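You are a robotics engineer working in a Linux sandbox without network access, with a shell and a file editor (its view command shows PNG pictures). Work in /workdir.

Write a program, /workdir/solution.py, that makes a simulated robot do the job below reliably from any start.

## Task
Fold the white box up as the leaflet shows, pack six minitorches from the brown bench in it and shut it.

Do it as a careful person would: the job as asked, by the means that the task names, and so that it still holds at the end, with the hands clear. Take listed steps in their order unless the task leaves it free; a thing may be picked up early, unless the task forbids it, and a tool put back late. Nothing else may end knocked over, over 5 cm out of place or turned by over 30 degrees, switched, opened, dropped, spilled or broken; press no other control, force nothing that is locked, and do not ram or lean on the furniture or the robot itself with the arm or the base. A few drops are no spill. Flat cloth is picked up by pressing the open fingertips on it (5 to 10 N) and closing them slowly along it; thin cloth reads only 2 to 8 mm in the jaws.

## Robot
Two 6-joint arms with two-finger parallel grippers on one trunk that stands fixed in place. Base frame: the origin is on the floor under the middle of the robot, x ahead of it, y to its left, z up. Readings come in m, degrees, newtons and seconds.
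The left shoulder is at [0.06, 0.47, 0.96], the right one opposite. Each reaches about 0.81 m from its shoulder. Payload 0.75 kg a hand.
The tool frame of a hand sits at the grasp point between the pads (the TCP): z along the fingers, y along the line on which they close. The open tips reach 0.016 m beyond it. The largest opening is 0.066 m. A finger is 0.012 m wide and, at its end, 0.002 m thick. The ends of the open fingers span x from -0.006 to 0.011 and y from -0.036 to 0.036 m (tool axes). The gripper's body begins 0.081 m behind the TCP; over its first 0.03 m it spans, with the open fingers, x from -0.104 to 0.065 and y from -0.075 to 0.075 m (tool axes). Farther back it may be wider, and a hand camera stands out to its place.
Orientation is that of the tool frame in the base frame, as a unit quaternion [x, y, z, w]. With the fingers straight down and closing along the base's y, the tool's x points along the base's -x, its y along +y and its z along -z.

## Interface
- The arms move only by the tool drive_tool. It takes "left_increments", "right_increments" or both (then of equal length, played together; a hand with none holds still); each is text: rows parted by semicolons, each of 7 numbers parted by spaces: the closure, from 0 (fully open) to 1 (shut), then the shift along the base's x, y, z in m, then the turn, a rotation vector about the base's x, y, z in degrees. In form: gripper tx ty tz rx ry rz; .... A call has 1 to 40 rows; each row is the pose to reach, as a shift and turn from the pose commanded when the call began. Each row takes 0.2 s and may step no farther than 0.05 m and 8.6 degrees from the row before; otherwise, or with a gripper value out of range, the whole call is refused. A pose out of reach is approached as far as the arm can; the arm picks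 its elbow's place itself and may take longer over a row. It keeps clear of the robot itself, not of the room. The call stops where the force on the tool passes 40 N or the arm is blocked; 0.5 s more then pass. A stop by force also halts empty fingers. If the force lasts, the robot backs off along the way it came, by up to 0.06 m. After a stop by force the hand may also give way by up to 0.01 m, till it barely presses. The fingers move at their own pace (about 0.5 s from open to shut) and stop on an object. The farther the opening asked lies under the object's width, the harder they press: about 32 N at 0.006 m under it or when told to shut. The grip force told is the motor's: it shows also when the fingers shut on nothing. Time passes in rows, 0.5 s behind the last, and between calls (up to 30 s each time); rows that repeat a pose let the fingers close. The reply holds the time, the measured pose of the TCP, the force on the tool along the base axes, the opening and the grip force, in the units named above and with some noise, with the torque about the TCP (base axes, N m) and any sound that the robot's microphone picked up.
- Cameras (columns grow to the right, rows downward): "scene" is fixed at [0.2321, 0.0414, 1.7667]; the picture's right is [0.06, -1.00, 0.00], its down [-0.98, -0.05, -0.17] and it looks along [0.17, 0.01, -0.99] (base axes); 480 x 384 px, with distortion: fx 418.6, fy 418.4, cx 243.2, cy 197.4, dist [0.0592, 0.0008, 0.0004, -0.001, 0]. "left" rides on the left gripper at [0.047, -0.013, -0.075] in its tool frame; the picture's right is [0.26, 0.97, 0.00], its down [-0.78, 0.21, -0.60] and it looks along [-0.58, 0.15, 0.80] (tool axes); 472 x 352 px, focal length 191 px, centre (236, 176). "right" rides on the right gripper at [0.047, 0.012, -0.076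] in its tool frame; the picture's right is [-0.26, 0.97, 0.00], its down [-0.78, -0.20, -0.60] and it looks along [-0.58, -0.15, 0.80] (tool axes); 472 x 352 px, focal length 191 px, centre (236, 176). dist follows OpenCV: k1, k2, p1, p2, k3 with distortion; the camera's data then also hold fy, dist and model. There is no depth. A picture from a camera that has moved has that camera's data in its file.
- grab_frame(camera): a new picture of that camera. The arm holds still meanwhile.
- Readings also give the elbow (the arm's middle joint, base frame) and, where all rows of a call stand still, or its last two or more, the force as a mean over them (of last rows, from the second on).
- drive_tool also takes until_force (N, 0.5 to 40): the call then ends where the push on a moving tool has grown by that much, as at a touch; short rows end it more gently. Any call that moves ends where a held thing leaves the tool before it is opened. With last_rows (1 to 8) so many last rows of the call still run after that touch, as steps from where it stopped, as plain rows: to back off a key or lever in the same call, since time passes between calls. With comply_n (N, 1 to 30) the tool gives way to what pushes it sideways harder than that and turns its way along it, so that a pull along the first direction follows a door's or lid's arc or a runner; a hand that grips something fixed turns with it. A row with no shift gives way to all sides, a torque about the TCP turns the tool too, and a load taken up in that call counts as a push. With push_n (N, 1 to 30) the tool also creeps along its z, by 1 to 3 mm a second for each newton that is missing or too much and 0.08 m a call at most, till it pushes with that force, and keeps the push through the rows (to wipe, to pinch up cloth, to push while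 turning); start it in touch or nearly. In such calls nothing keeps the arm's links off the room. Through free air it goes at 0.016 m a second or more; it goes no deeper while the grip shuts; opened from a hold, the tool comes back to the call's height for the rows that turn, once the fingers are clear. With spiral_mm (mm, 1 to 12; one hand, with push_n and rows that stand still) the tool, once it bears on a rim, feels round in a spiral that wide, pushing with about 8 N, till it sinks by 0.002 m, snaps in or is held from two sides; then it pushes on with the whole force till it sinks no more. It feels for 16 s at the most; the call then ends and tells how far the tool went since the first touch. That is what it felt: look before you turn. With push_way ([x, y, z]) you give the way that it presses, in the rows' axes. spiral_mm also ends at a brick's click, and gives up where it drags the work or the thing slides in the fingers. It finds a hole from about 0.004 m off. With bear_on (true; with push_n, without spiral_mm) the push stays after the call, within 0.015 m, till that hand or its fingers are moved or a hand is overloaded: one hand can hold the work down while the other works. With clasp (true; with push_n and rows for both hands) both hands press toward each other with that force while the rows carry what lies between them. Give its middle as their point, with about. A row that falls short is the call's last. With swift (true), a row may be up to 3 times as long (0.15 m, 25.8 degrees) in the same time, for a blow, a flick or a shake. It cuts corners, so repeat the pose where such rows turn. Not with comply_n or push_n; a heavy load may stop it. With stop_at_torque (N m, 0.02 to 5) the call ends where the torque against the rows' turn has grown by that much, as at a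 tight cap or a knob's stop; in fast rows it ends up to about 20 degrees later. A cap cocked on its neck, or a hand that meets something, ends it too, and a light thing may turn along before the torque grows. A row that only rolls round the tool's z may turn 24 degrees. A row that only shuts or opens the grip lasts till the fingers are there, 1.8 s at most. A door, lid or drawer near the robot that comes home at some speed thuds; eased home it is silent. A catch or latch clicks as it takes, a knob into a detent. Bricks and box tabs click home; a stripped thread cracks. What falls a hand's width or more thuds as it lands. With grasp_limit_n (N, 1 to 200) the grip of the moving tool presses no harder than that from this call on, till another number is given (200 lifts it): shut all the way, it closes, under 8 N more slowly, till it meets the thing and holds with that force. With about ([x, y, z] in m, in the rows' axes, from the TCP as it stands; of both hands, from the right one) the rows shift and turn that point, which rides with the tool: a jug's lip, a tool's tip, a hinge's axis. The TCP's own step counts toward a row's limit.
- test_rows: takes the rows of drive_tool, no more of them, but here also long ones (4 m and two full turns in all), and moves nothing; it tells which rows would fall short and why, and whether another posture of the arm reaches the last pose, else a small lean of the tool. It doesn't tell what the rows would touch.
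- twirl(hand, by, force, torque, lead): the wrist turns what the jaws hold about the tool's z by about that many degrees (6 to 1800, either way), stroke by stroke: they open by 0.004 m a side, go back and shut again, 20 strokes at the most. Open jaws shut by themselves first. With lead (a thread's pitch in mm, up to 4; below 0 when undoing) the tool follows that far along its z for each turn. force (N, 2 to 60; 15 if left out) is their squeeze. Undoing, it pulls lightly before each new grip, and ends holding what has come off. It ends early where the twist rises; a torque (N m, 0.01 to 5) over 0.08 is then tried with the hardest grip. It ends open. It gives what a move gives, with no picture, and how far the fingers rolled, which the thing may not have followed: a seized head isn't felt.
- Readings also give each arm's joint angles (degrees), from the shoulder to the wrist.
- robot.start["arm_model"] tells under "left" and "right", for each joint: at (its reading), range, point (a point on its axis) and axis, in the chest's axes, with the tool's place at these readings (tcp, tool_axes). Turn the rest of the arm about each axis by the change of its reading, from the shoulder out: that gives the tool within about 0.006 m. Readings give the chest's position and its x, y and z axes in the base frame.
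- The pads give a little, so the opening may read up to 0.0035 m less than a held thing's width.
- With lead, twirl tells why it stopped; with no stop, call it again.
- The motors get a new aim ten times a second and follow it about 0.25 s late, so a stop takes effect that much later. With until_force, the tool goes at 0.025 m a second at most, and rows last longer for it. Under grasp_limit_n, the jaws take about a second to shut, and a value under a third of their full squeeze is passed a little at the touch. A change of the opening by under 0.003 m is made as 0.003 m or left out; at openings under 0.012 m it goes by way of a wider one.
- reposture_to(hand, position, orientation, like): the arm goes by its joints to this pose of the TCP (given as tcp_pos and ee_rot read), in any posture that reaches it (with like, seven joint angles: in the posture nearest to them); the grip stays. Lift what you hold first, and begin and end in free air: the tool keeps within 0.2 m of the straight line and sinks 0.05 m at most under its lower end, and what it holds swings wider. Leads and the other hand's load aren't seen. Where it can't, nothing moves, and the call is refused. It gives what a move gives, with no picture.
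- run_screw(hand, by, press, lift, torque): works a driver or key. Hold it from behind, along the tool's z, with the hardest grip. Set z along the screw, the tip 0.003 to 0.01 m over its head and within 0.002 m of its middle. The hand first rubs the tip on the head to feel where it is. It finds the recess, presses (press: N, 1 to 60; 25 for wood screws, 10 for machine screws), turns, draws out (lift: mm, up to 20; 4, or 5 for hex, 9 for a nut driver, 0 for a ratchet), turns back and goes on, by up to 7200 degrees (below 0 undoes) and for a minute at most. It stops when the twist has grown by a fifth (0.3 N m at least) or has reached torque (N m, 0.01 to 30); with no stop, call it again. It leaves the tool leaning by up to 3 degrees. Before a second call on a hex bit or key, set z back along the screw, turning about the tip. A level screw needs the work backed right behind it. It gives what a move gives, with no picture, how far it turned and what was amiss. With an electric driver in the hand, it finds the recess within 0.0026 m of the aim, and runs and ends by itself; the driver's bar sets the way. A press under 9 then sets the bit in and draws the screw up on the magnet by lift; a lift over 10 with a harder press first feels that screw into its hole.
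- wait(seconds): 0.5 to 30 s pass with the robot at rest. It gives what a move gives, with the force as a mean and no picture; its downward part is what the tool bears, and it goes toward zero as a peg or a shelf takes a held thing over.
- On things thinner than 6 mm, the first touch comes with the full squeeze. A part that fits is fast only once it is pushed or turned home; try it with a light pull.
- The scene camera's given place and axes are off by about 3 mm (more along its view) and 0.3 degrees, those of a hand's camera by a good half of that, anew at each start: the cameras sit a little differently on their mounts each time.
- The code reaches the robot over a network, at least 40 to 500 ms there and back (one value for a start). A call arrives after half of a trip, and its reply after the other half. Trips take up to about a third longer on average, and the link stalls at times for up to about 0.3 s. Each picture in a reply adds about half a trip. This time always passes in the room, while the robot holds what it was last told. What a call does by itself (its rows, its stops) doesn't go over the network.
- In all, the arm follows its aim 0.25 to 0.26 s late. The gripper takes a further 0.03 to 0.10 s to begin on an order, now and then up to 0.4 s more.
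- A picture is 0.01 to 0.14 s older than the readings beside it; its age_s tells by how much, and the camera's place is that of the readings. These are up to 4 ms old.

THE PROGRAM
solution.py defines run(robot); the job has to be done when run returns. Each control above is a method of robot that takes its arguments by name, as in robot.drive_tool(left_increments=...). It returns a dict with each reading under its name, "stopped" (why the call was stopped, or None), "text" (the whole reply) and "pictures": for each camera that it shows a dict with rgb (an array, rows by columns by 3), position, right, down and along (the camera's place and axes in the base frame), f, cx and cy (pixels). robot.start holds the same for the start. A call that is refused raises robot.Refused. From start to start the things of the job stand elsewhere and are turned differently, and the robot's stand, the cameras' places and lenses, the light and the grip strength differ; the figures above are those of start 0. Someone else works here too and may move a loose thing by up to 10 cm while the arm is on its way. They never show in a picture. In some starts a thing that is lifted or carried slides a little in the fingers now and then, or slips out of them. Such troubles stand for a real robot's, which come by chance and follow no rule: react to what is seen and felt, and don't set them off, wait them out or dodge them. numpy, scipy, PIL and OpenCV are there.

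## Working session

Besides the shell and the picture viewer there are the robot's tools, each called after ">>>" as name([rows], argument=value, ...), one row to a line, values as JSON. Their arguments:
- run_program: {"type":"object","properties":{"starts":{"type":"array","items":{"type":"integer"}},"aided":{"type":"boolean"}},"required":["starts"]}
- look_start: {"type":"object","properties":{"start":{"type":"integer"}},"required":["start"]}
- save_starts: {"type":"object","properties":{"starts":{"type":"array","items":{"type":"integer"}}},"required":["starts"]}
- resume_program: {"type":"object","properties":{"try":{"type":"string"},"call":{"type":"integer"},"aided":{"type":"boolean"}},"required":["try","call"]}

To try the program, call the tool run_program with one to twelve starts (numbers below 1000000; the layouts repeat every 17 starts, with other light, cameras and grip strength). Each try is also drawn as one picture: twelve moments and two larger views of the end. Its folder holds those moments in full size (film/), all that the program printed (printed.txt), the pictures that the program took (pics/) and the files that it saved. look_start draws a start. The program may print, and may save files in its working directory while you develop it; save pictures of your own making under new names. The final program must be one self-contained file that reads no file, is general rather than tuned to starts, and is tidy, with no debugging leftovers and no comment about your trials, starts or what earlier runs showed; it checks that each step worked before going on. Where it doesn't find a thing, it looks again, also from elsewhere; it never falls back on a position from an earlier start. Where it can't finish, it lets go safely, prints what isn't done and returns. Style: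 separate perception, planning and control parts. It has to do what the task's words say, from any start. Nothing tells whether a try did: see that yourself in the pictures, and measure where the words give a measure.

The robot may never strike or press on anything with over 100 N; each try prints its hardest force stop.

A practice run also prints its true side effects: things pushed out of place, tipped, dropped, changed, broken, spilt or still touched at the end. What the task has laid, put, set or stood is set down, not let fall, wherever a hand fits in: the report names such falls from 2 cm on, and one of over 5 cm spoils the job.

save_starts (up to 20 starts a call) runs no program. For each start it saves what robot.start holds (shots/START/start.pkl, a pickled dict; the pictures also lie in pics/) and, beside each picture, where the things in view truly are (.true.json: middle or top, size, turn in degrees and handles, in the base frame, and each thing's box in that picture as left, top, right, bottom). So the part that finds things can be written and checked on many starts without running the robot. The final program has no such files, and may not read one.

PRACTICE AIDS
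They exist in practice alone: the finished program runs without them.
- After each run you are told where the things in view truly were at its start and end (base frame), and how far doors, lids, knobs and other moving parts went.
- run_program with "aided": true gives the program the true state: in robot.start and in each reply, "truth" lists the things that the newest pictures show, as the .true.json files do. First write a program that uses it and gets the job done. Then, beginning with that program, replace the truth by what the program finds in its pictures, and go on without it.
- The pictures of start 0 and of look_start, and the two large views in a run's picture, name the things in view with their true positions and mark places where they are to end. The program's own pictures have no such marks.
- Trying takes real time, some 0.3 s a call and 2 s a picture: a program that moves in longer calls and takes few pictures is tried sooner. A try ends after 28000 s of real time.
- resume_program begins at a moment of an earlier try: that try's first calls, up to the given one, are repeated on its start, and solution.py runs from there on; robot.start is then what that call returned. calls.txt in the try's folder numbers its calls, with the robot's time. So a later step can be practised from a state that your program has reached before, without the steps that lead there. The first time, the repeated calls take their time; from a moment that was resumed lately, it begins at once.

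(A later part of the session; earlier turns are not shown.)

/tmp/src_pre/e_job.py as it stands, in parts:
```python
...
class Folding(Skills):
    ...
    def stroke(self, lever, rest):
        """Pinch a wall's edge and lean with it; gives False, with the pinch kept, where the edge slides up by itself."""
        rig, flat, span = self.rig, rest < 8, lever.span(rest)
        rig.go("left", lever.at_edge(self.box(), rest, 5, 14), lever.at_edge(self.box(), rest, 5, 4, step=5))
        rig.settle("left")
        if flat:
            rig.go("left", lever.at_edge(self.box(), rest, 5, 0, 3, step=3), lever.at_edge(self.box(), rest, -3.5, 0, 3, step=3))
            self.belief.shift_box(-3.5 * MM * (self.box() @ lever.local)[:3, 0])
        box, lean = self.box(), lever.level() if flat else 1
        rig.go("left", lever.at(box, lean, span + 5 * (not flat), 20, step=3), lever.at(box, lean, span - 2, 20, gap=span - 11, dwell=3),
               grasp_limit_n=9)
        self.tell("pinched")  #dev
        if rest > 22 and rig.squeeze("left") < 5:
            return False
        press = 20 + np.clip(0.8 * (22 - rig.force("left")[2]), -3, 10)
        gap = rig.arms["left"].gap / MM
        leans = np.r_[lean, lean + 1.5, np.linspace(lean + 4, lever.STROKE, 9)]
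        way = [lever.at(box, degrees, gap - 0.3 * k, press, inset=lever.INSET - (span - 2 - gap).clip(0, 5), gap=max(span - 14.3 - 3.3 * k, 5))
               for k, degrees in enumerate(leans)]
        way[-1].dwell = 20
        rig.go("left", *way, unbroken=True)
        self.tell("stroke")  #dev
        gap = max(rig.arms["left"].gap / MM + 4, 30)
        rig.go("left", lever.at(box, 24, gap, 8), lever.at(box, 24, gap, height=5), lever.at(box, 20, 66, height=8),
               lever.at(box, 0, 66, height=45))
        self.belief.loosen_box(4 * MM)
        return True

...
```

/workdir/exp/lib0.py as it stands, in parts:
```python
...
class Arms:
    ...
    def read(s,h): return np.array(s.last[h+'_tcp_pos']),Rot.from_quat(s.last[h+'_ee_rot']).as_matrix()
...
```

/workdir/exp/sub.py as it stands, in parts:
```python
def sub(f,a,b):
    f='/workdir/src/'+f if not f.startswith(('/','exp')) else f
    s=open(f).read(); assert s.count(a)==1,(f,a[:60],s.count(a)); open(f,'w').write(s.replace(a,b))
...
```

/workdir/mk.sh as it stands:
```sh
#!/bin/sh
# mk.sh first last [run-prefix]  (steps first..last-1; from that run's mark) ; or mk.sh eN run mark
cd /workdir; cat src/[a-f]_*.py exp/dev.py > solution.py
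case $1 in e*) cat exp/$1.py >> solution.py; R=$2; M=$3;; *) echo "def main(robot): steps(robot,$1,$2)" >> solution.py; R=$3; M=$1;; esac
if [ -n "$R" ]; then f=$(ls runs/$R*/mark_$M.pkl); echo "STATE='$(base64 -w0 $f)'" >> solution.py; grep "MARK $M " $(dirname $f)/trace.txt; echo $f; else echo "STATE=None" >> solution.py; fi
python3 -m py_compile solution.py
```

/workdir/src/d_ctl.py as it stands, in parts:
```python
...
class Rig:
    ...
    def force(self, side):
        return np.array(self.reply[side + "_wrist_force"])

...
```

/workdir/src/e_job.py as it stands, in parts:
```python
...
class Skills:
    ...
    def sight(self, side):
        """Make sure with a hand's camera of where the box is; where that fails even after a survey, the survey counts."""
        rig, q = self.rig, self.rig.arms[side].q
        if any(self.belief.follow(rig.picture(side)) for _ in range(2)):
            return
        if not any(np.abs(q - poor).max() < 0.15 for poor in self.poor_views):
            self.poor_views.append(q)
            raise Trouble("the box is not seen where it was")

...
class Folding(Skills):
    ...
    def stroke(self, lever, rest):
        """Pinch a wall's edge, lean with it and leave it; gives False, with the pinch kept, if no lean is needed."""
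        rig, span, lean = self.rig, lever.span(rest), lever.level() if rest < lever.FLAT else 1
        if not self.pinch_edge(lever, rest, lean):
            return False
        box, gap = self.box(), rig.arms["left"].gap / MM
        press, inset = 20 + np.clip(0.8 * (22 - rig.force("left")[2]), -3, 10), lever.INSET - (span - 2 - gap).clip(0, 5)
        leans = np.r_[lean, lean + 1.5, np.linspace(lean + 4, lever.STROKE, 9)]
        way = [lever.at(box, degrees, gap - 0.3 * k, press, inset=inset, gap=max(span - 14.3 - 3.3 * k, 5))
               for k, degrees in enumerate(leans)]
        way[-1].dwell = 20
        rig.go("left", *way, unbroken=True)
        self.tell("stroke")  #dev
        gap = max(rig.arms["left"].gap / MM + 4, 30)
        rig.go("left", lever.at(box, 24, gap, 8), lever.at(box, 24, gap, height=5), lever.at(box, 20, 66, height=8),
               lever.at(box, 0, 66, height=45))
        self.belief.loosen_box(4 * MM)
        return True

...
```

```bash
cd /workdir && python3 - <<'E'
exec(open('exp/sub.py').read())
sub('src/e_job.py','''"""Make sure with a hand's camera of where the box is; where that fails even after a survey, the survey counts."""''','''"""Check the box's place with a hand's camera; where that fails even after a survey, the survey counts."""''')
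sub('src/e_job.py','''        press, inset = 20 + np.clip(0.8 * (22 - rig.force("left")[2]), -3, 10), lever.INSET - (span - 2 - gap).clip(0, 5)
''','''        press = 20 + np.clip(0.8 * (22 - rig.force("left")[2]), -3, 10)
        inset = lever.INSET - np.clip(span - 2 - gap, 0, 5)
''')
E
cat exp/sub.py; ./mk.sh 0 99; python3 exp/dry.py 0 | tail -3; cat /tmp/hash0; cat src/a_geom.py
```

```text
def sub(f,a,b):
    f='/workdir/src/'+f if not f.startswith(('/','exp')) else f
    s=open(f).read(); assert s.count(a)==1,(f,a[:60],s.count(a)); open(f,'w').write(s.replace(a,b))
def between(f,a,b,new):
    f='/workdir/src/'+f; s=open(f).read(); i=s.index(a); j=s.index(b,i); open(f,'w').write(s[:i]+new+s[j:])
      far 411 time 1055
The end
HASH c29e264bba382a0b8d0aefbd9349ea62
HASH 0a750ee4ff14f7454d9dd1d508c4bd04
HASH c29e264bba382a0b8d0aefbd9349ea62
"""Folds the white mailer box as its leaflet shows, packs six minitorches in it and shuts it.

Perception fits a model of the box to its outline in the pictures, which also tells the errors of the arms and the
cameras, and finds the torches by their colour. Planning turns what is believed into stations of the hands. Control
takes the soft arms through them. The job does the steps in their order, checks each, and repeats what has not worked.
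"""
import contextlib
import functools
import itertools
import re

import cv2
import numpy as np
from scipy.ndimage import map_coordinates
from scipy.spatial import ConvexHull
from scipy.spatial.transform import Rotation

MM = 0.001
HANDS = ("left", "right")
BENCH = 0.74  # the height of the bench's top
UP = np.array([0.0, 0.0, 1.0])


class Trouble(Exception):
    """A step that could not be brought about."""


def other_hand(side):
    return HANDS[1 - HANDS.index(side)]


# ======================================================================================
# Geometry (poses are 4 x 4 matrices, in metres)
# ======================================================================================

def unit(v):
    v = np.asarray(v, float)
    return v / np.linalg.norm(v)


def cross(a, b):
    return np.array([a[1] * b[2] - a[2] * b[1], a[2] * b[0] - a[0] * b[2], a[0] * b[1] - a[1] * b[0]])


def spin(rotvec):
    return cv2.Rodrigues(np.asarray(rotvec, float))[0]


def turn(axis, degrees):
    return spin(unit(axis) * np.radians(degrees))


def rotvec(R):
    return Rotation.from_matrix(R).as_rotvec()


def pose(p=(0, 0, 0), R=None):
    T = np.eye(4)
    T[:3, 3] = p
    if R is not None:
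        T[:3, :3] = R
    return T


def inverse(T):
    return pose(-T[:3, :3].T @ T[:3, 3], T[:3, :3].T)


def carry(T, points):
    """Points given in the frame T, in the frame that T is given in."""
    return np.asarray(points, float) @ T[:3, :3].T + T[:3, 3]


def nudge(six):
    """The pose of a small shift (first three) and turn (last three)."""
    return pose(six[:3], spin(six[3:]))


def blend(A, B, share):
    """The pose that share of the way from A to B."""
    R = spin(rotvec(B[:3, :3] @ A[:3, :3].T) * share) @ A[:3, :3]
    return pose(A[:3, 3] + share * (B[:3, 3] - A[:3, 3]), R)


def axes(z, y):
    """Tool axes from the way the fingers point and, roughly, the line they close on."""
    z = unit(z)
    y = unit(np.asarray(y, float) - z * np.dot(y, z))
    return np.column_stack([cross(y, z), y, z])


def angle_between(A, B):
    return np.degrees(np.arccos(np.clip((np.trace(B[:3, :3] @ A[:3, :3].T) - 1) / 2, -1, 1)))


def sin(degrees):
    return np.sin(np.radians(degrees))


def cos(degrees):
    return np.cos(np.radians(degrees))


class Solid:
    """A convex body, kept as its corners and the planes that bound it."""

    def __init__(self, corners):
        self.corners = np.asarray(corners, float)
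        hull = ConvexHull(self.corners)
        self.planes = np.unique(hull.equations.round(7), axis=0)
        self.edges = {tuple(sorted(set(hull.simplices[i]) & set(hull.simplices[j])))
                      for i, around in enumerate(hull.neighbors) for j in around
                      if hull.equations[i, :3] @ hull.equations[j, :3] < 0.999}

    @functools.cache
    def skin(self, spacing):
        """Points along its edges."""
        ends = [self.corners[list(edge)] for edge in self.edges]
        return np.concatenate([np.linspace(a, b, int(np.linalg.norm(b - a) / spacing) + 2) for a, b in ends])

    def hit(self, origins, rays):
        """How far each ray goes till it enters; infinite where it passes by."""
        slope = np.atleast_2d(rays) @ self.planes[:, :3].T
        slope[np.abs(slope) < 1e-9] = 1e-9
        reach = -(origins @ self.planes[:, :3].T + self.planes[:, 3]) / slope
        enter = np.where(slope < 0, reach, -np.inf).max(1)
        leave = np.where(slope > 0, reach, np.inf).min(1)
        return np.where((enter < leave) & (leave > 0), enter, np.inf)

    def distance(self, points):
        """A lower bound of the distance to each point; below zero inside."""
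        return (points @ self.planes[:, :3].T + self.planes[:, 3]).max(-1)


# ======================================================================================
# Model of the arms
# ======================================================================================

JOINT_LOW = np.radians([-175, -104, 2, -175, -105, -175])
JOINT_HIGH = np.radians([175, 70, 178, 175, 126, 175])


def _about_y(a):
    c, s = np.cos(a), np.sin(a)
    return np.array([[c, 0, s], [0, 1, 0], [-s, 0, c]])


def _about_z(a):
    c, s = np.cos(a), np.sin(a)
    return np.array([[c, -s, 0], [s, c, 0], [0, 0, 1]])


class Chain:
    """Kinematics of one arm: shoulder, elbow and a spherical wrist."""

    UPPER = np.array([0.0598, 0.0, 0.3])
    FORE, HAND = 0.2996, 0.1997

    def __init__(self, side, start):
        self.sign = -1.0 if side == "left" else 1.0
        self.shoulder = np.array(start["arm_model"][side]["point"][1]) + np.array(start["chest position"])

    def links(self, q):
        """The tool's pose, the elbow, the wrist and the six joint axes."""
        upper = _about_z(self.sign * q[0]) @ _about_y(q[1])
        fore = upper @ _about_y(q[2])
        pitch = fore @ _about_z(self.sign * q[3]) @ _about_y(q[4])
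        elbow = self.shoulder + upper @ self.UPPER
        wrist = elbow + fore[:, 2] * self.FORE
        tool = pose(wrist + pitch[:, 2] * self.HAND, pitch @ _about_z(self.sign * q[5]))
        lines = np.array([self.sign * UP, upper[:, 1], upper[:, 1], self.sign * fore[:, 2], pitch[:, 1],
                          self.sign * pitch[:, 2]])
        return tool, elbow, wrist, lines

    def tool(self, q):
        return self.links(q)[0]

    def jacobian(self, q):
        tool, elbow, wrist, lines = self.links(q)
        pivots = np.array([self.shoulder, self.shoulder, elbow, wrist, wrist, wrist])
        return np.vstack([np.cross(lines, tool[:3, 3] - pivots).T, lines.T])

    def levers(self, q):
        """For each joint, the lever arms of weights at the elbow, the wrist and the tool."""
        tool, elbow, wrist, lines = self.links(q)
        pivots = np.array([self.shoulder, self.shoulder, elbow, wrist, wrist, wrist])
        out = np.array([-np.cross(lines, p - pivots)[:, 2] for p in (elbow, wrist, tool[:3, 3])]).T
        out[2:, 0] = 0
        return out

    def joints(self, T):
        """Joint angles for a pose, with the elbow up and the wrist bent down; None if too far."""
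        w = T[:3, 3] - T[:3, 2] * self.HAND - self.shoulder
        span, upper, offset = np.linalg.norm(w), np.linalg.norm(self.UPPER), np.arctan2(self.UPPER[0], self.UPPER[2])
        if not 0.08 < span < upper + self.FORE - 1e-4:
            return None
        swing = np.arctan2(w[1], w[0])
        lift = np.arctan2(np.hypot(w[0], w[1]), w[2]) - offset
        lift -= np.arccos((upper ** 2 + span ** 2 - self.FORE ** 2) / (2 * upper * span))
        bend = np.pi + offset - np.arccos((upper ** 2 + self.FORE ** 2 - span ** 2) / (2 * upper * self.FORE))
        M = (_about_z(swing) @ _about_y(lift + bend)).T @ T[:3, :3]
        return np.array([self.sign * swing, lift, bend, self.sign * np.arctan2(M[1, 2], M[0, 2]),
                         np.arccos(np.clip(M[2, 2], -1, 1)), self.sign * np.arctan2(M[2, 1], -M[2, 0])])


def joint_room(q):
    """How far (radians) the joints are from their limits, a stretched arm and a straight wrist; below 0 if too near."""
    if q is None:
        return -1.0
    return min((q - JOINT_LOW - 0.05).min(), (JOINT_HIGH - 0.02 - q).min(), (q[2] - 0.35) / 3, q[4] - 0.1)


def read_pose(reply, side):
    return pose(reply[side + "_tcp_pos"], Rotation.from_quat(reply[side + "_ee_rot"]).as_matrix())


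def read_joints(chain, reply, side):
    """The joint angles of a reply, sharpened by the finer reading of the tool's pose."""
    q = np.radians(np.delete(reply[side + "_joint angles"], 2))
    tool, read = chain.tool(q), read_pose(reply, side)
    weight = 1 / np.array([0.1 * MM] * 3 + [0.0007] * 3)
    misfit = np.r_[read[:3, 3] - tool[:3, 3], rotvec(read[:3, :3] @ tool[:3, :3].T)] * weight
    J = chain.jacobian(q) * weight[:, None]
    return q + np.linalg.solve(J.T @ J + np.eye(6) / 0.0005 ** 2, J.T @ misfit)


# The hand's parts in the tool's frame; TIP is the point between the fingertips.
OPEN_GAP = 0.066
FINGER = np.array([(x, y, z) for z, xs, ys in ((16, (-2.6, 7.4), (0.2, 2.2)), (-36, (-21, 19), (5, 23)),
                                               (-55, (-27, 30), (7, 26)), (-81, (-20, 26), (7, 26)))
                   for x in xs for y in ys]) * MM
TIP = np.array([2.4, 0, 16]) * MM


def finger_corners(gap, sign):
    return (FINGER + [0, gap / 2, 0]) * [1, sign, 1]


def _block(xs, ys, zs):
    return Solid(np.array([(x, y, z) for x in xs for y in ys for z in zs]) * MM)


FINGERS = {sign: Solid(finger_corners(0, sign)) for sign in (1, -1)}
RAIL = _block((-26, 30), (-77, 77), (-112, -79))
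MOTOR = _block((-30, 30), (-30, 30), (-215, -112))
BULGE = _block((-106, -30), (-25, 25), (-150, -92))
CAMERA = _block((40, 68), (-28, 28), (-105, -72))
LIMB = _block((-28, 28), (-28, 28), (-20, 320))
TRUNK_FRONT, TRUNK_TOP = 0.171, 0.866


def hand_bodies(tool, gap):
    """The hand as pairs of a solid and its pose, the two fingers first."""
    fingers = [(FINGERS[sign], tool @ pose([0, sign * gap / 2, 0])) for sign in (1, -1)]
    return fingers + [(solid, tool) for solid in (RAIL, MOTOR, BULGE, CAMERA)]


def arm_bodies(chain, q, tool, gap):
    """The hand's bodies, then the forearm and the upper arm."""
    _, elbow, wrist, lines = chain.links(q)
    return hand_bodies(tool, gap) + [(LIMB, pose(elbow, axes(wrist - elbow, lines[2]))),
                                     (LIMB, pose(chain.shoulder, axes(elbow - chain.shoulder, lines[2])))]


# ======================================================================================
# Models of the box and the torches (the box's frame: the middle of its floor at bench
# level, x from the near side wall to the far one, y from the front wall toward the lid)
# ======================================================================================

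CARD = 2.7 * MM  # its thickness


class Panel:
    """A face of the flat blank (in millimetres), creased to its parent; rim holds points along its edges."""

    def __init__(self, parent, hinge, outward, outline):
        self.parent = parent
        self.hinge = np.array([hinge[0] * MM, hinge[1] * MM, CARD / 2])
        self.outward = np.array([*outward, 0.0])
        self.axis = cross(self.outward, UP)
        self.outline = np.array(outline) * MM
        self.solid = Solid([(*p, z) for p in self.outline for z in (0, CARD)])
        points, along = [], []
        for a, b in zip(self.outline, np.roll(self.outline, -1, 0)):
            count = int(np.linalg.norm(b - a) / (4.5 * MM))
            for k in range(count if count > 1 else 0):
                for z in (0, CARD):
                    points.append([*(a + (b - a) * (k + 0.75) / (count + 0.5)), z])
                    along.append([*unit(b - a), 0])
        self.rim, self.rim_along = np.array(points), np.array(along)

    def fold(self, degrees):
        """The motion that folds it up about its crease."""
        R = turn(self.axis, degrees)
        return pose(self.hinge - R @ self.hinge, R)


def _panels():
    def across(*half):
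        return list(half) + [(-x, y) for x, y in half[::-1]]

    panels = {
        "floor": Panel(None, (0, 0), (0, 1), across((101.5, -86.5), (101.5, 86.5))),
        "front": Panel("floor", (0, -86.5), (0, -1), across((102.5, -134.7), (102.5, -86.5))),
        "ridge": Panel("front", (0, -134.7), (0, -1), across((99, -141.4), (99, -134.7))),
        "inner": Panel("ridge", (0, -141.4), (0, -1), across((96, -189), (99, -141.4))),
        "back": Panel("floor", (0, 86.5), (0, 1), across((101.5, 86.5), (101.5, 134.7))),
        "lid": Panel("back", (0, 134.7), (0, 1), across((97.5, 134.7), (97.5, 298))),
        "flap": Panel("lid", (0, 298), (0, 1), across((92, 298), (80, 336))),
    }
    for name, s in (("near", -1), ("far", 1)):
        def sided(*outline):
            return [(s * x, y) for x, y in outline]

        panels[name + " side"] = Panel("floor", (s * 101.5, 0), (s, 0),
                                       sided((101.5, -83), (149.6, -83), (149.6, 83), (101.5, 83)))
        panels[name + " front ear"] = Panel(name + " side", (0, -83), (0, -1),
                                            sided((104, -83), (148, -83), (148, -124), (138, -144), (104, -144)))
        panels[name + " back ear"] = Panel(name + " side", (0, 83), (0, 1),
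                                           sided((104, 83), (147, 83), (147, 119), (138, 137.5), (104, 137.5)))
        panels[name + " wing"] = Panel("lid", (s * 97.3, 0), (s, 0),
                                       sided((97.3, 290.5), (137, 275), (137, 182), (127.5, 163), (114, 147),
                                             (97.3, 138.5)))
    return panels


PANELS = _panels()
CREASES = [name for name in PANELS if name != "floor"]


def _is_cut(name):
    """For each point of a panel's rim, whether the card is cut there and not creased."""
    rim, cut = PANELS[name].rim, True
    for other in CREASES:
        if name in (other, PANELS[other].parent):
            cut &= np.abs((rim - PANELS[other].hinge) @ PANELS[other].outward) > 0.5 * MM
    return cut


IS_CUT = np.concatenate([_is_cut(name) for name in PANELS])


def unfold(angles, base=np.eye(4)):
    """Where each panel of the flat blank is carried by the given crease angles (degrees)."""
    frames = {"floor": base}
    for name in CREASES:
        frames[name] = frames[PANELS[name].parent] @ PANELS[name].fold(angles.get(name, 0.0))
    return frames


TORCH_CORNERS = ((37, 11, 3), (33, 15, 3), (37, 11, 16), (33, 15, 16), (33, 11, 0), (33, 11, 19))
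TORCH = Solid(np.array([(sx * x, sy * y, z) for x, y, z in TORCH_CORNERS for sx in (1, -1) for sy in (1, -1)]) * MM)


def lying(x, y, yaw, level=BENCH):
    """The pose of a thing that lies level, turned by yaw radians."""
    return pose([x, y, level], _about_z(yaw))


def heading(T):
    return np.arctan2(T[1, 0], T[0, 0])Traceback (most recent call last):
  File "<stdin>", line 2, in <module>
  File "<string>", line 3, in sub
FileNotFoundError: [Errno 2] No such file or directory: '/workdir/src/src/e_job.py'
```

```bash
cd /workdir && cat src/d_ctl.py; cat exp/dev.py
```

```text
# ======================================================================================
# Control
# ======================================================================================

STIFFNESS = np.array([75.0, 230.0, 225.0, 60.0, 58.0, 20.0])  # of the joints, in N m per radian
LEAST_GAP_CHANGE = 3.2 * MM  # that the gripper follows
ROW_SHIFT, ROW_TURN = 0.049, 8.4  # the most that one row may step


def servo_lag(chain, q):
    """By how much each joint's command must lead it: against its weight, and against its friction."""
    lever = chain.levers(q)
    sag = [0, 0.04 + lever[1] @ [0.22, -1.69, -1.18], -0.42, -2.2 * lever[3, 2], 0.05 - 1.8 * lever[4, 2], 0.05]
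    rub = [0.22, 0.16 + 0.48 * abs(lever[1].sum()), 0.2 + 0.38 * abs(lever[2].sum()), 0.12, 0.1, 0.28]
    return np.radians(sag), np.radians(rub)


class Arm:
    """What has been asked of one arm: the joint readings wanted, and the command that should bring them."""

    def __init__(self, side, start):
        self.side = side
        self.chain = Chain(side, start)
        self.q = read_joints(self.chain, start, side)
        self.gap = start[side + "_finger_gap"]
        self.asked_gap = OPEN_GAP
        self.restart()

    def restart(self, command=None):
        """Begin anew from a known command, or from one that is guessed to hold the arm where it is."""
        self.adrift = command is None
        self.command = self.chain.tool(self.q + 0.75 * servo_lag(self.chain, self.q)[0]) if self.adrift else command
        self.goal = self.q.copy()
        self.push, self.point = NO_PUSH, TIP
        self.strain, self.slide, self.trim = np.zeros((3, 6))

    def holding(self):
        """The row that keeps the arm as it is meant to be."""
        return self.goal, self.asked_gap, self.push, self.point

    def lead(self, q, push, point):
        """The pose to command next, so that the joints come to read q while a point of the tool pushes."""
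        strain = self.chain.jacobian(q).T @ np.r_[push, cross(self.chain.tool(q)[:3, :3] @ point, push)] / STIFFNESS
        self.slide = np.clip(self.slide + (q - self.goal + strain - self.strain) / np.radians(0.04), -1, 1)
        self.trim *= np.exp(-np.abs(q - self.goal).sum() / 0.3)
        self.goal, self.push, self.point, self.strain = q, push, point, strain
        sag, rub = servo_lag(self.chain, q)
        return self.chain.tool(q + strain + sag + rub * self.slide + self.trim)

    def correct(self):
        """Lean the command against the error that is left."""
        error = self.goal - self.q
        off = np.abs(error) > np.radians([0.06, 0.06, 0.08, 0.15, 0.15, 0.4])
        back = off & (np.sign(error) != np.sign(self.slide))
        self.trim += np.where(back, 0.6, 0.9) * error * off
        self.slide = np.where(back, 0.7 * np.sign(error), self.slide)

    def spell(self, rows, final):
        """The text of drive_tool for rows of (joint readings, gap, push, its point)."""
        origin, lines = self.command, []
        for q, gap, push, point in rows:
            if abs(gap - self.asked_gap) > LEAST_GAP_CHANGE or gap == final:
                self.asked_gap = gap
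            last, wanted = self.command, self.lead(q, push, point)
            excess = max(np.linalg.norm((wanted - last)[:3, 3]) / ROW_SHIFT, angle_between(last, wanted) / ROW_TURN)
            self.command = blend(last, wanted, 1 / excess) if excess > 1 else wanted
            row = [1 - np.clip(self.asked_gap / OPEN_GAP, 0, 1), *(self.command[:3, 3] - origin[:3, 3]),
                   *np.degrees(rotvec(self.command[:3, :3] @ origin[:3, :3].T))]
            lines.append(" ".join("%.6f" % v for v in row))
        return ";".join(lines)


class Rig:
    """The robot with its belief: moves in true poses and takes pictures."""

    def __init__(self, robot):
        self.robot = robot
        self.reply = robot.start
        self.clicks = 0
        self.arms = {side: Arm(side, robot.start) for side in HANDS}
        self.belief = Belief({side: arm.chain for side, arm in self.arms.items()})
        self.troubles = (Trouble, robot.Refused)

    def _take(self, reply):
        self.reply = reply
        self.clicks += reply["text"].count("click")
        for side, arm in self.arms.items():
            arm.q = read_joints(arm.chain, reply, side)
            arm.gap = reply[side + "_finger_gap"]

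    def squeeze(self, side):
        return self.reply[side + "_grasp_force"]

    def force(self, side):
        return np.array(self.reply[side + "_wrist_force"])

    def tool(self, side):
        """Where the tool truly is."""
        return self.belief.tool(side, self.arms[side].q)

    def aimed(self, side):
        """Where the tool is meant to be."""
        return self.belief.tool(side, self.arms[side].goal)

    def error(self, side):
        """By how much the fingertips are off their aim, as when something stops them."""
        return carry(self.tool(side), TIP) - carry(self.aimed(side), TIP)

    def picture(self, camera):
        return View(camera, self.robot.grab_frame(camera=camera)["pictures"][camera],
                    {side: arm.q for side, arm in self.arms.items()},
                    {side: arm.gap for side, arm in self.arms.items()})

    def anchor(self, side, T):
        """Go by the joints to a read pose, which makes the arm's command known."""
        self._take(self.robot.reposture_to(hand=side, position=T[:3, 3].tolist(),
                                           orientation=Rotation.from_matrix(T[:3, :3]).as_quat().tolist()))
        self.arms[side].restart(T)

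    def solve(self, side, T):
        """The joint readings for a true pose."""
        q = self.belief.joints(side, T)
        if joint_room(q) < 0:
            raise Trouble("the %s hand cannot reach %s" % (side, np.round(T[:3, 3], 3)))
        return q

    def _swing(self, side, q, end):
        """Joint readings along a straight line in joint space, easing into its end."""
        path = [self.arms[side].chain.tool(q + (end - q) * share) for share in np.linspace(0, 1, 13)]
        pace = max(max(np.linalg.norm((B - A)[:3, 3]) / 0.036, angle_between(A, B) / 6.8)
                   for A, B in zip(path, path[1:]))
        count = int(np.ceil(12 * pace + 1e-3))
        return [q + (end - q) * share for share in np.r_[np.arange(1, count) / count, 1 - 0.3 / count, 1]]

    @staticmethod
    def _rows_needed(last, station):
        A, B = last.T @ pose(station.point), station.T @ pose(station.point)
        opening = 0 if None in (last.gap, station.gap) else abs(station.gap - last.gap)
        return int(np.ceil(max(np.linalg.norm(B[:3, 3] - A[:3, 3]) / station.step, angle_between(A, B) / 6.5,
                               np.linalg.norm(station.push - last.push) / 7, opening / 0.013, 1e-3)))

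    def _line(self, side, last, station, count):
        """Joint readings that lead the station's point of the tool to it in a straight line."""
        A, B = last.T @ pose(station.point), station.T @ pose(station.point)
        return [self.solve(side, blend(A, B, k / count) @ pose(-station.point)) for k in range(1, count + 1)]

    def _present(self, side):
        return Station(self.aimed(side), self.arms[side].asked_gap, self.arms[side].push)

    def track(self, side, stations, counts=None):
        """The rows that lead through the stations, if need be so many to each."""
        last, q, rows = self._present(side), self.arms[side].goal, []
        for n, station in enumerate(stations):
            gap = last.gap if station.gap is None else station.gap
            if station.step == SWING:
                path = self._swing(side, q, self.solve(side, station.T))
            else:
                path = self._line(side, last, station, counts[n] if counts else self._rows_needed(last, station))
            for k, q in enumerate(path + path[-1:] * station.dwell, 1):
                left = max(1 - k / len(path), 0)
                push = station.push + (last.push - station.push) * left
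                rows.append((q, gap + (last.gap - gap) * left, push, station.point))
            last = Station(station.T, gap, station.push)
        return rows

    def _drive(self, parts, options):
        commands = {side: self.arms[side].command for side in parts}
        texts = {side + "_increments": self.arms[side].spell(*part) for side, part in parts.items()}
        try:
            self._take(self.robot.drive_tool(**texts, **options))
        except self.robot.Refused:
            for side, command in commands.items():
                self.arms[side].restart(command)
            raise

    def play(self, tracks, unbroken=False, **options):
        """Run rows for one hand or both; a call that ends as a held thing leaves is taken up again, unless unbroken."""
        count = max(len(rows) for rows in tracks.values())
        tracks = {side: rows + rows[-1:] * (count - len(rows)) for side, rows in tracks.items()}
        first = 0
        while first < count:
            last = min(first + 40, count)
            self._drive({side: (rows[first:last], rows[-1][1]) for side, rows in tracks.items()}, options)
            stop = self.reply["stopped"] or ""
            if stop or "out of reach" in self.reply["text"]:
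                for side, arm in self.arms.items():
                    tracks.setdefault(side, [arm.holding()] * count)
                    arm.restart()
                if "left the tool" not in stop:
                    raise Trouble("a move was cut short (%s)" % (stop or "out of reach"))
                if unbroken:
                    return
                row = re.search(r"row (\d+)", stop)
                last = first + int(row.group(1)) - 1 if row else last
            first = last

    def move(self, left=None, right=None, **options):
        """Each hand passes its stations at its own pace."""
        for side, way in zip(HANDS, (left, right)):
            if way and way[0].step == SWING and self.arms[side].adrift:
                self.anchor(side, self.arms[side].command)
        self.play({side: self.track(side, way) for side, way in zip(HANDS, (left, right)) if way}, **options)

    def duet(self, left, right, **options):
        """Both hands pass their stations pair by pair."""
        ways = dict(zip(HANDS, (left, right)))
        needs = [list(map(self._rows_needed, [self._present(side), *way], way)) for side, way in ways.items()]
        self.play({side: self.track(side, way, list(np.max(needs, 0))) for side, way in ways.items()}, **options)

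    def go(self, side, *stations, **options):
        self.move(**{side: stations}, **options)

    def settle(self, side, within=1.0 * MM):
        """In free air, bring the fingertips to where they are aimed."""
        arm = self.arms[side]
        for _ in range(2):
            if np.linalg.norm(self.error(side)) > within:
                arm.correct()
                self.play({side: [(arm.goal, arm.asked_gap, NO_PUSH, TIP)]})

import pickle, time, builtins, traceback
np.set_printoptions(precision=1,suppress=True,linewidth=200)
NAMES={'left side':'near side','right side':'far side','left back ear':'near back ear','left front ear':'near front ear','right back ear':'far back ear','right front ear':'far front ear','back wall':'back','front wall':'front','wall top':'ridge','inner wall':'inner','lid':'lid','lid flap':'flap','left lid wing':'near wing','right lid wing':'far wing'}
def print(*a,**k):
    with open('trace.txt','a') as f: builtins.print(*a,file=f)
    if a and str(a[0]).startswith(('TROUBLE','!','A mishap','Not yet','Giving','The ')): builtins.print(*a)
def short(n): return ''.join(w[0] for w in n.split()).upper() if ' ' in n else n
class Rec:
    def __init__(s,robot):
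        s.base=0; s.r=robot; s.start=robot.start; s.log=[('start',{},robot.start)]; s.Refused=robot.Refused; s.truth={}; s.tbox=None; s.fresh=set(); s.t=0; s.eat(robot.start)
    def eat(s,r):
        s.t=r.get('time_s',s.t)
        if 'truth' in r: s.fresh=set()
        for t in r.get('truth',[]):
            if t['name']=='white box': s.tbox=t
            elif t['name'].startswith('white box') and 'now' in t: s.truth[NAMES[t['name'][10:]]]=t['now']; s.fresh.add(NAMES[t['name'][10:]])
    def __getattr__(s,n):
        f=getattr(s.r,n)
        def g(**k):
            r=f(**k); s.log.append((n,k,r)); s.eat(r)
            odd=[l for l in r.get('text','').split('\n') if l and not l.startswith(('left_','right_','chest','time','left j','right j','stops so far','truth'))]
            if odd and n!='grab_frame': print('   #%d SAYS'%s.ncalls(),[o[:110] for o in odd])
            return r
        return g
    def note(s,*a): s.log.append(('note',{},a))
    def ncalls(s): return s.base+sum(1 for l in s.log if l[0] not in('note','start'))
    def save(s):
        for l in s.log:
            if l[0]!='note' and 'pictures' in l[2]:
                for p in l[2]['pictures'].values(): p['rgb']=np.asarray(p['rgb'],np.uint8)
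        pickle.dump(s.log,open('log.pkl','wb'))
def truebox(r):
    b=r.tbox
    return '%d %d %d y%d t%d'%(*np.round(np.array(b['centre'])*1000),b['yaw'],b['tilt']) if b else ''
def tell(job,tag):
    rig=job.rig; r=rig.robot; Bi=inverse(rig.belief.box()); o=[]
    for h in HANDS:
        p=carry(Bi@rig.tool(h),TIP)*1000
        if p[2]<250 and abs(p[1])<400: o.append('%s%s e%s g%.1f/%.0f F%.0f'%(h[0],np.round(p).astype(int),np.round(Bi[:3,:3]@rig.error(h)*1000).astype(int),rig.arms[h].gap*1000,rig.squeeze(h),rig.force(h)[2]))
    print('#%d %.0fs'%(r.ncalls(),r.t),tag,*o,'|',truebox(r),' '.join('%s%.0f'%(short(n),a) for n,a in r.truth.items() if abs(a)>2 and n in r.fresh))
Skills.tell=tell
REC=[None]
_observe=Belief.observe
def observe(B,view):
    q,gaps=view.q,view.gaps
    r=REC[0]
    if r is None: return _observe(B,view)
    r.note('belief',view.name,{k:(v.copy() if hasattr(v,'copy') else v) for k,v in B.__dict__.items() if k!='chains'},q,gaps,r.ncalls(),dict(r.truth),r.tbox)
    ok=_observe(B,view); b=B.x[:3]; t=r.tbox
    err='d(%.0f %.0f %.0f)'%(*(b[:2]-t['centre'][:2])*1000,np.degrees(b[2])-t['yaw']) if t else '(%.0f %.0f %.0f)'%(*b[:2]*1000,np.degrees(b[2]))
    print('  see#%d'%r.ncalls(),view.name,'ok' if ok else 'BAD','%.2f x%.0f'%B.last[:2],B.last[2] if len(B.last[2])>1 else '',err,' '.join('%s%.0f%s'%(short(n),a,'/%.0f'%r.truth[n] if n in r.fresh else '') for n,a in B.angles().items() if abs(a)>2 and B.doubt(n)>0.1))
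    return ok
Belief.observe=observe
def mark(rig,name):
    r=rig.robot
    blob=pickle.dumps((rig.__dict__|{'robot':None,'troubles':None,'reply':{k:v for k,v in rig.reply.items() if k not in('pictures','truth')},'arms':{h:a.__dict__|{'chain':a.chain.__dict__} for h,a in rig.arms.items()},'belief':{k:v for k,v in rig.belief.__dict__.items() if k!='chains'}},r.ncalls(),r.truth,r.tbox))
    open('mark_%s.pkl'%name,'wb').write(blob); print('MARK',name,r.ncalls())
def restore(robot):
    import base64
    d,robot.base,robot.truth,robot.tbox=pickle.loads(base64.b64decode(STATE))
    def make(c,d): o=c.__new__(c); o.__dict__.update(d); return o
    arms={h:make(Arm,a|{'chain':make(Chain,a['chain'])}) for h,a in d['arms'].items()}
    return make(Rig,{'clicks':0}|d|{'robot':robot,'troubles':(Trouble,robot.Refused),'arms':arms,'belief':make(Belief,d['belief']|{'chains':{h:a.chain for h,a in arms.items()}})})
def steps(robot,first=0,last=99):
    rig=restore(robot) if STATE else Rig(robot); skills=Skills(rig)
    if not STATE: skills.begin()
    for k,step in list(enumerate(steps_of(rig)))[first:last]:
        mark(rig,str(k)); print('STEP',k,step[0],'%.0fs'%robot.t); skills.carry_out(*step)
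    mark(rig,'end')
    for side in HANDS: skills.fly(side,PARK[side])
    print('The end')
def run(robot):
    r=REC[0]=Rec(robot)
    try: main(r)
    except Trouble as e: print('TROUBLE',e)
    except Exception: print('TROUBLE',traceback.format_exc()[-900:])
    finally: r.save()
```

```bash
cd /workdir && python3 - <<'E'
exec(open('exp/sub.py').read())
sub('e_job.py','''"""Make sure with a hand's camera of where the box is; where that fails even after a survey, the survey counts."""''','''"""Check the box's place with a hand's camera; where that fails even after a survey, the survey counts."""''')
sub('e_job.py','''        press, inset = 20 + np.clip(0.8 * (22 - rig.force("left")[2]), -3, 10), lever.INSET - (span - 2 - gap).clip(0, 5)
''','''        press = 20 + np.clip(0.8 * (22 - rig.force("left")[2]), -3, 10)
        inset = lever.INSET - np.clip(span - 2 - gap, 0, 5)
''')
E
./mk.sh 0 99; for s in 0 3; do python3 exp/dry.py $s | tail -1; done; cat exp/dry.py | head -40
```

```text
HASH c29e264bba382a0b8d0aefbd9349ea62
HASH 0a750ee4ff14f7454d9dd1d508c4bd04
# dry run of the current solution.py with an ideal robot: python3 exp/dry.py [start] [-v]
import sys,builtins,pickle,json
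exec(open('/workdir/solution.py').read())
K=int(sys.argv[1]) if len(sys.argv)>1 and sys.argv[1].isdigit() else 0; V='-v' in sys.argv
things=json.load(open(f'/workdir/shots/{K}/pics/000_scene.true.json'))['things']
TB=[t for t in things if t['name']=='white box'][0]
TT=[lying(*t['centre'][:2],np.radians(t['yaw'])) for t in things if t['name']=='minitorch']
class Dry:
    Refused=type('Refused',(Exception,),{}); start=pickle.load(open(f'/workdir/shots/{K}/start.pkl','rb')); t=0
import hashlib; HH=hashlib.md5()
far=[0,None]; where=['']
def dry_play(self,tracks,**o):
    n=max(len(r) for r in tracks.values()); dry_play.rows+=n+3; self.reply=dict(self.reply); self.reply["text"]="click"; self.reply['left_grasp_force']=0
    worst=9; HH.update(repr([(h,[np.round(np.r_[q,g,p,pt],5).tolist() for q,g,p,pt in r]) for h,r in tracks.items()]+[o]).encode())
    for k in range(0,n,2):
        qs={h:(tracks[h][min(k,len(tracks[h])-1)][:2] if h in tracks else (self.arms[h].q,self.arms[h].gap)) for h in HANDS}
        b={h:arm_bodies(self.arms[h].chain,q,self.belief.tool(h,q),g) for h,(q,g) in qs.items()}
        worst=min(worst,clearance(b['left'][2:7],body_points(b['right'][:7])),clearance(b['right'][2:7],body_points(b['left'][:7])))
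        if '-c' in sys.argv:
            for i in range(7):
                for j in range(7):
                    d=max(b[A][m][0].distance(carry(inverse(b[A][m][1]),body_points([b[C][o_]],0.004))).min() for A,m,C,o_ in (('left',i,'right',j),('right',j,'left',i)))
                    if d<0.012: builtins.print('     pair',where[0],k,i,j,round(d*1000))
        P=body_points(b['left'][:6]+b['right'][:6]); P=P[(P[:,2]<BENCH+0.275)&(P[:,1]>-0.02)]
        if len(P): far[0]=max(far[0],(P[:,0]-0.36*(P[:,2]-BENCH)).max())
    if worst<0.012: builtins.print('   CLEARANCE %.0f'%(worst*1000),where[0],list(tracks))
    for side,rows in tracks.items():
        a=self.arms[side]; last=a.chain.tool(a.goal)
        for q,g,p,pt in rows:
            T=a.chain.tool(q)
            if np.linalg.norm(T[:3,3]-last[:3,3])>0.047 or angle_between(T,last)>8.3 or np.abs(q-a.goal).max()>0.5: builtins.print('BIG STEP',where[0],side,np.degrees(q-a.goal))
            last=T; a.q=a.goal=q; a.asked_gap=g; a.gap=max(g,0.0023); a.push=p
        if V: builtins.print('  ',side,len(rows),'rows to',np.round(carry(self.tool(side),TIP)*1000),'q',np.degrees(a.q).round())
dry_play.rows=0
def anchor(s,side,T): s.arms[side].q=s.arms[side].chain.joints(T); s.arms[side].restart(T)
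Rig.play=dry_play; Rig.error=lambda s,h: np.zeros(3); Rig.anchor=anchor
class FV:
    def __init__(s,n): s.name=n
Rig.picture=lambda s,c: FV(c)
def follow(B,*a):
```

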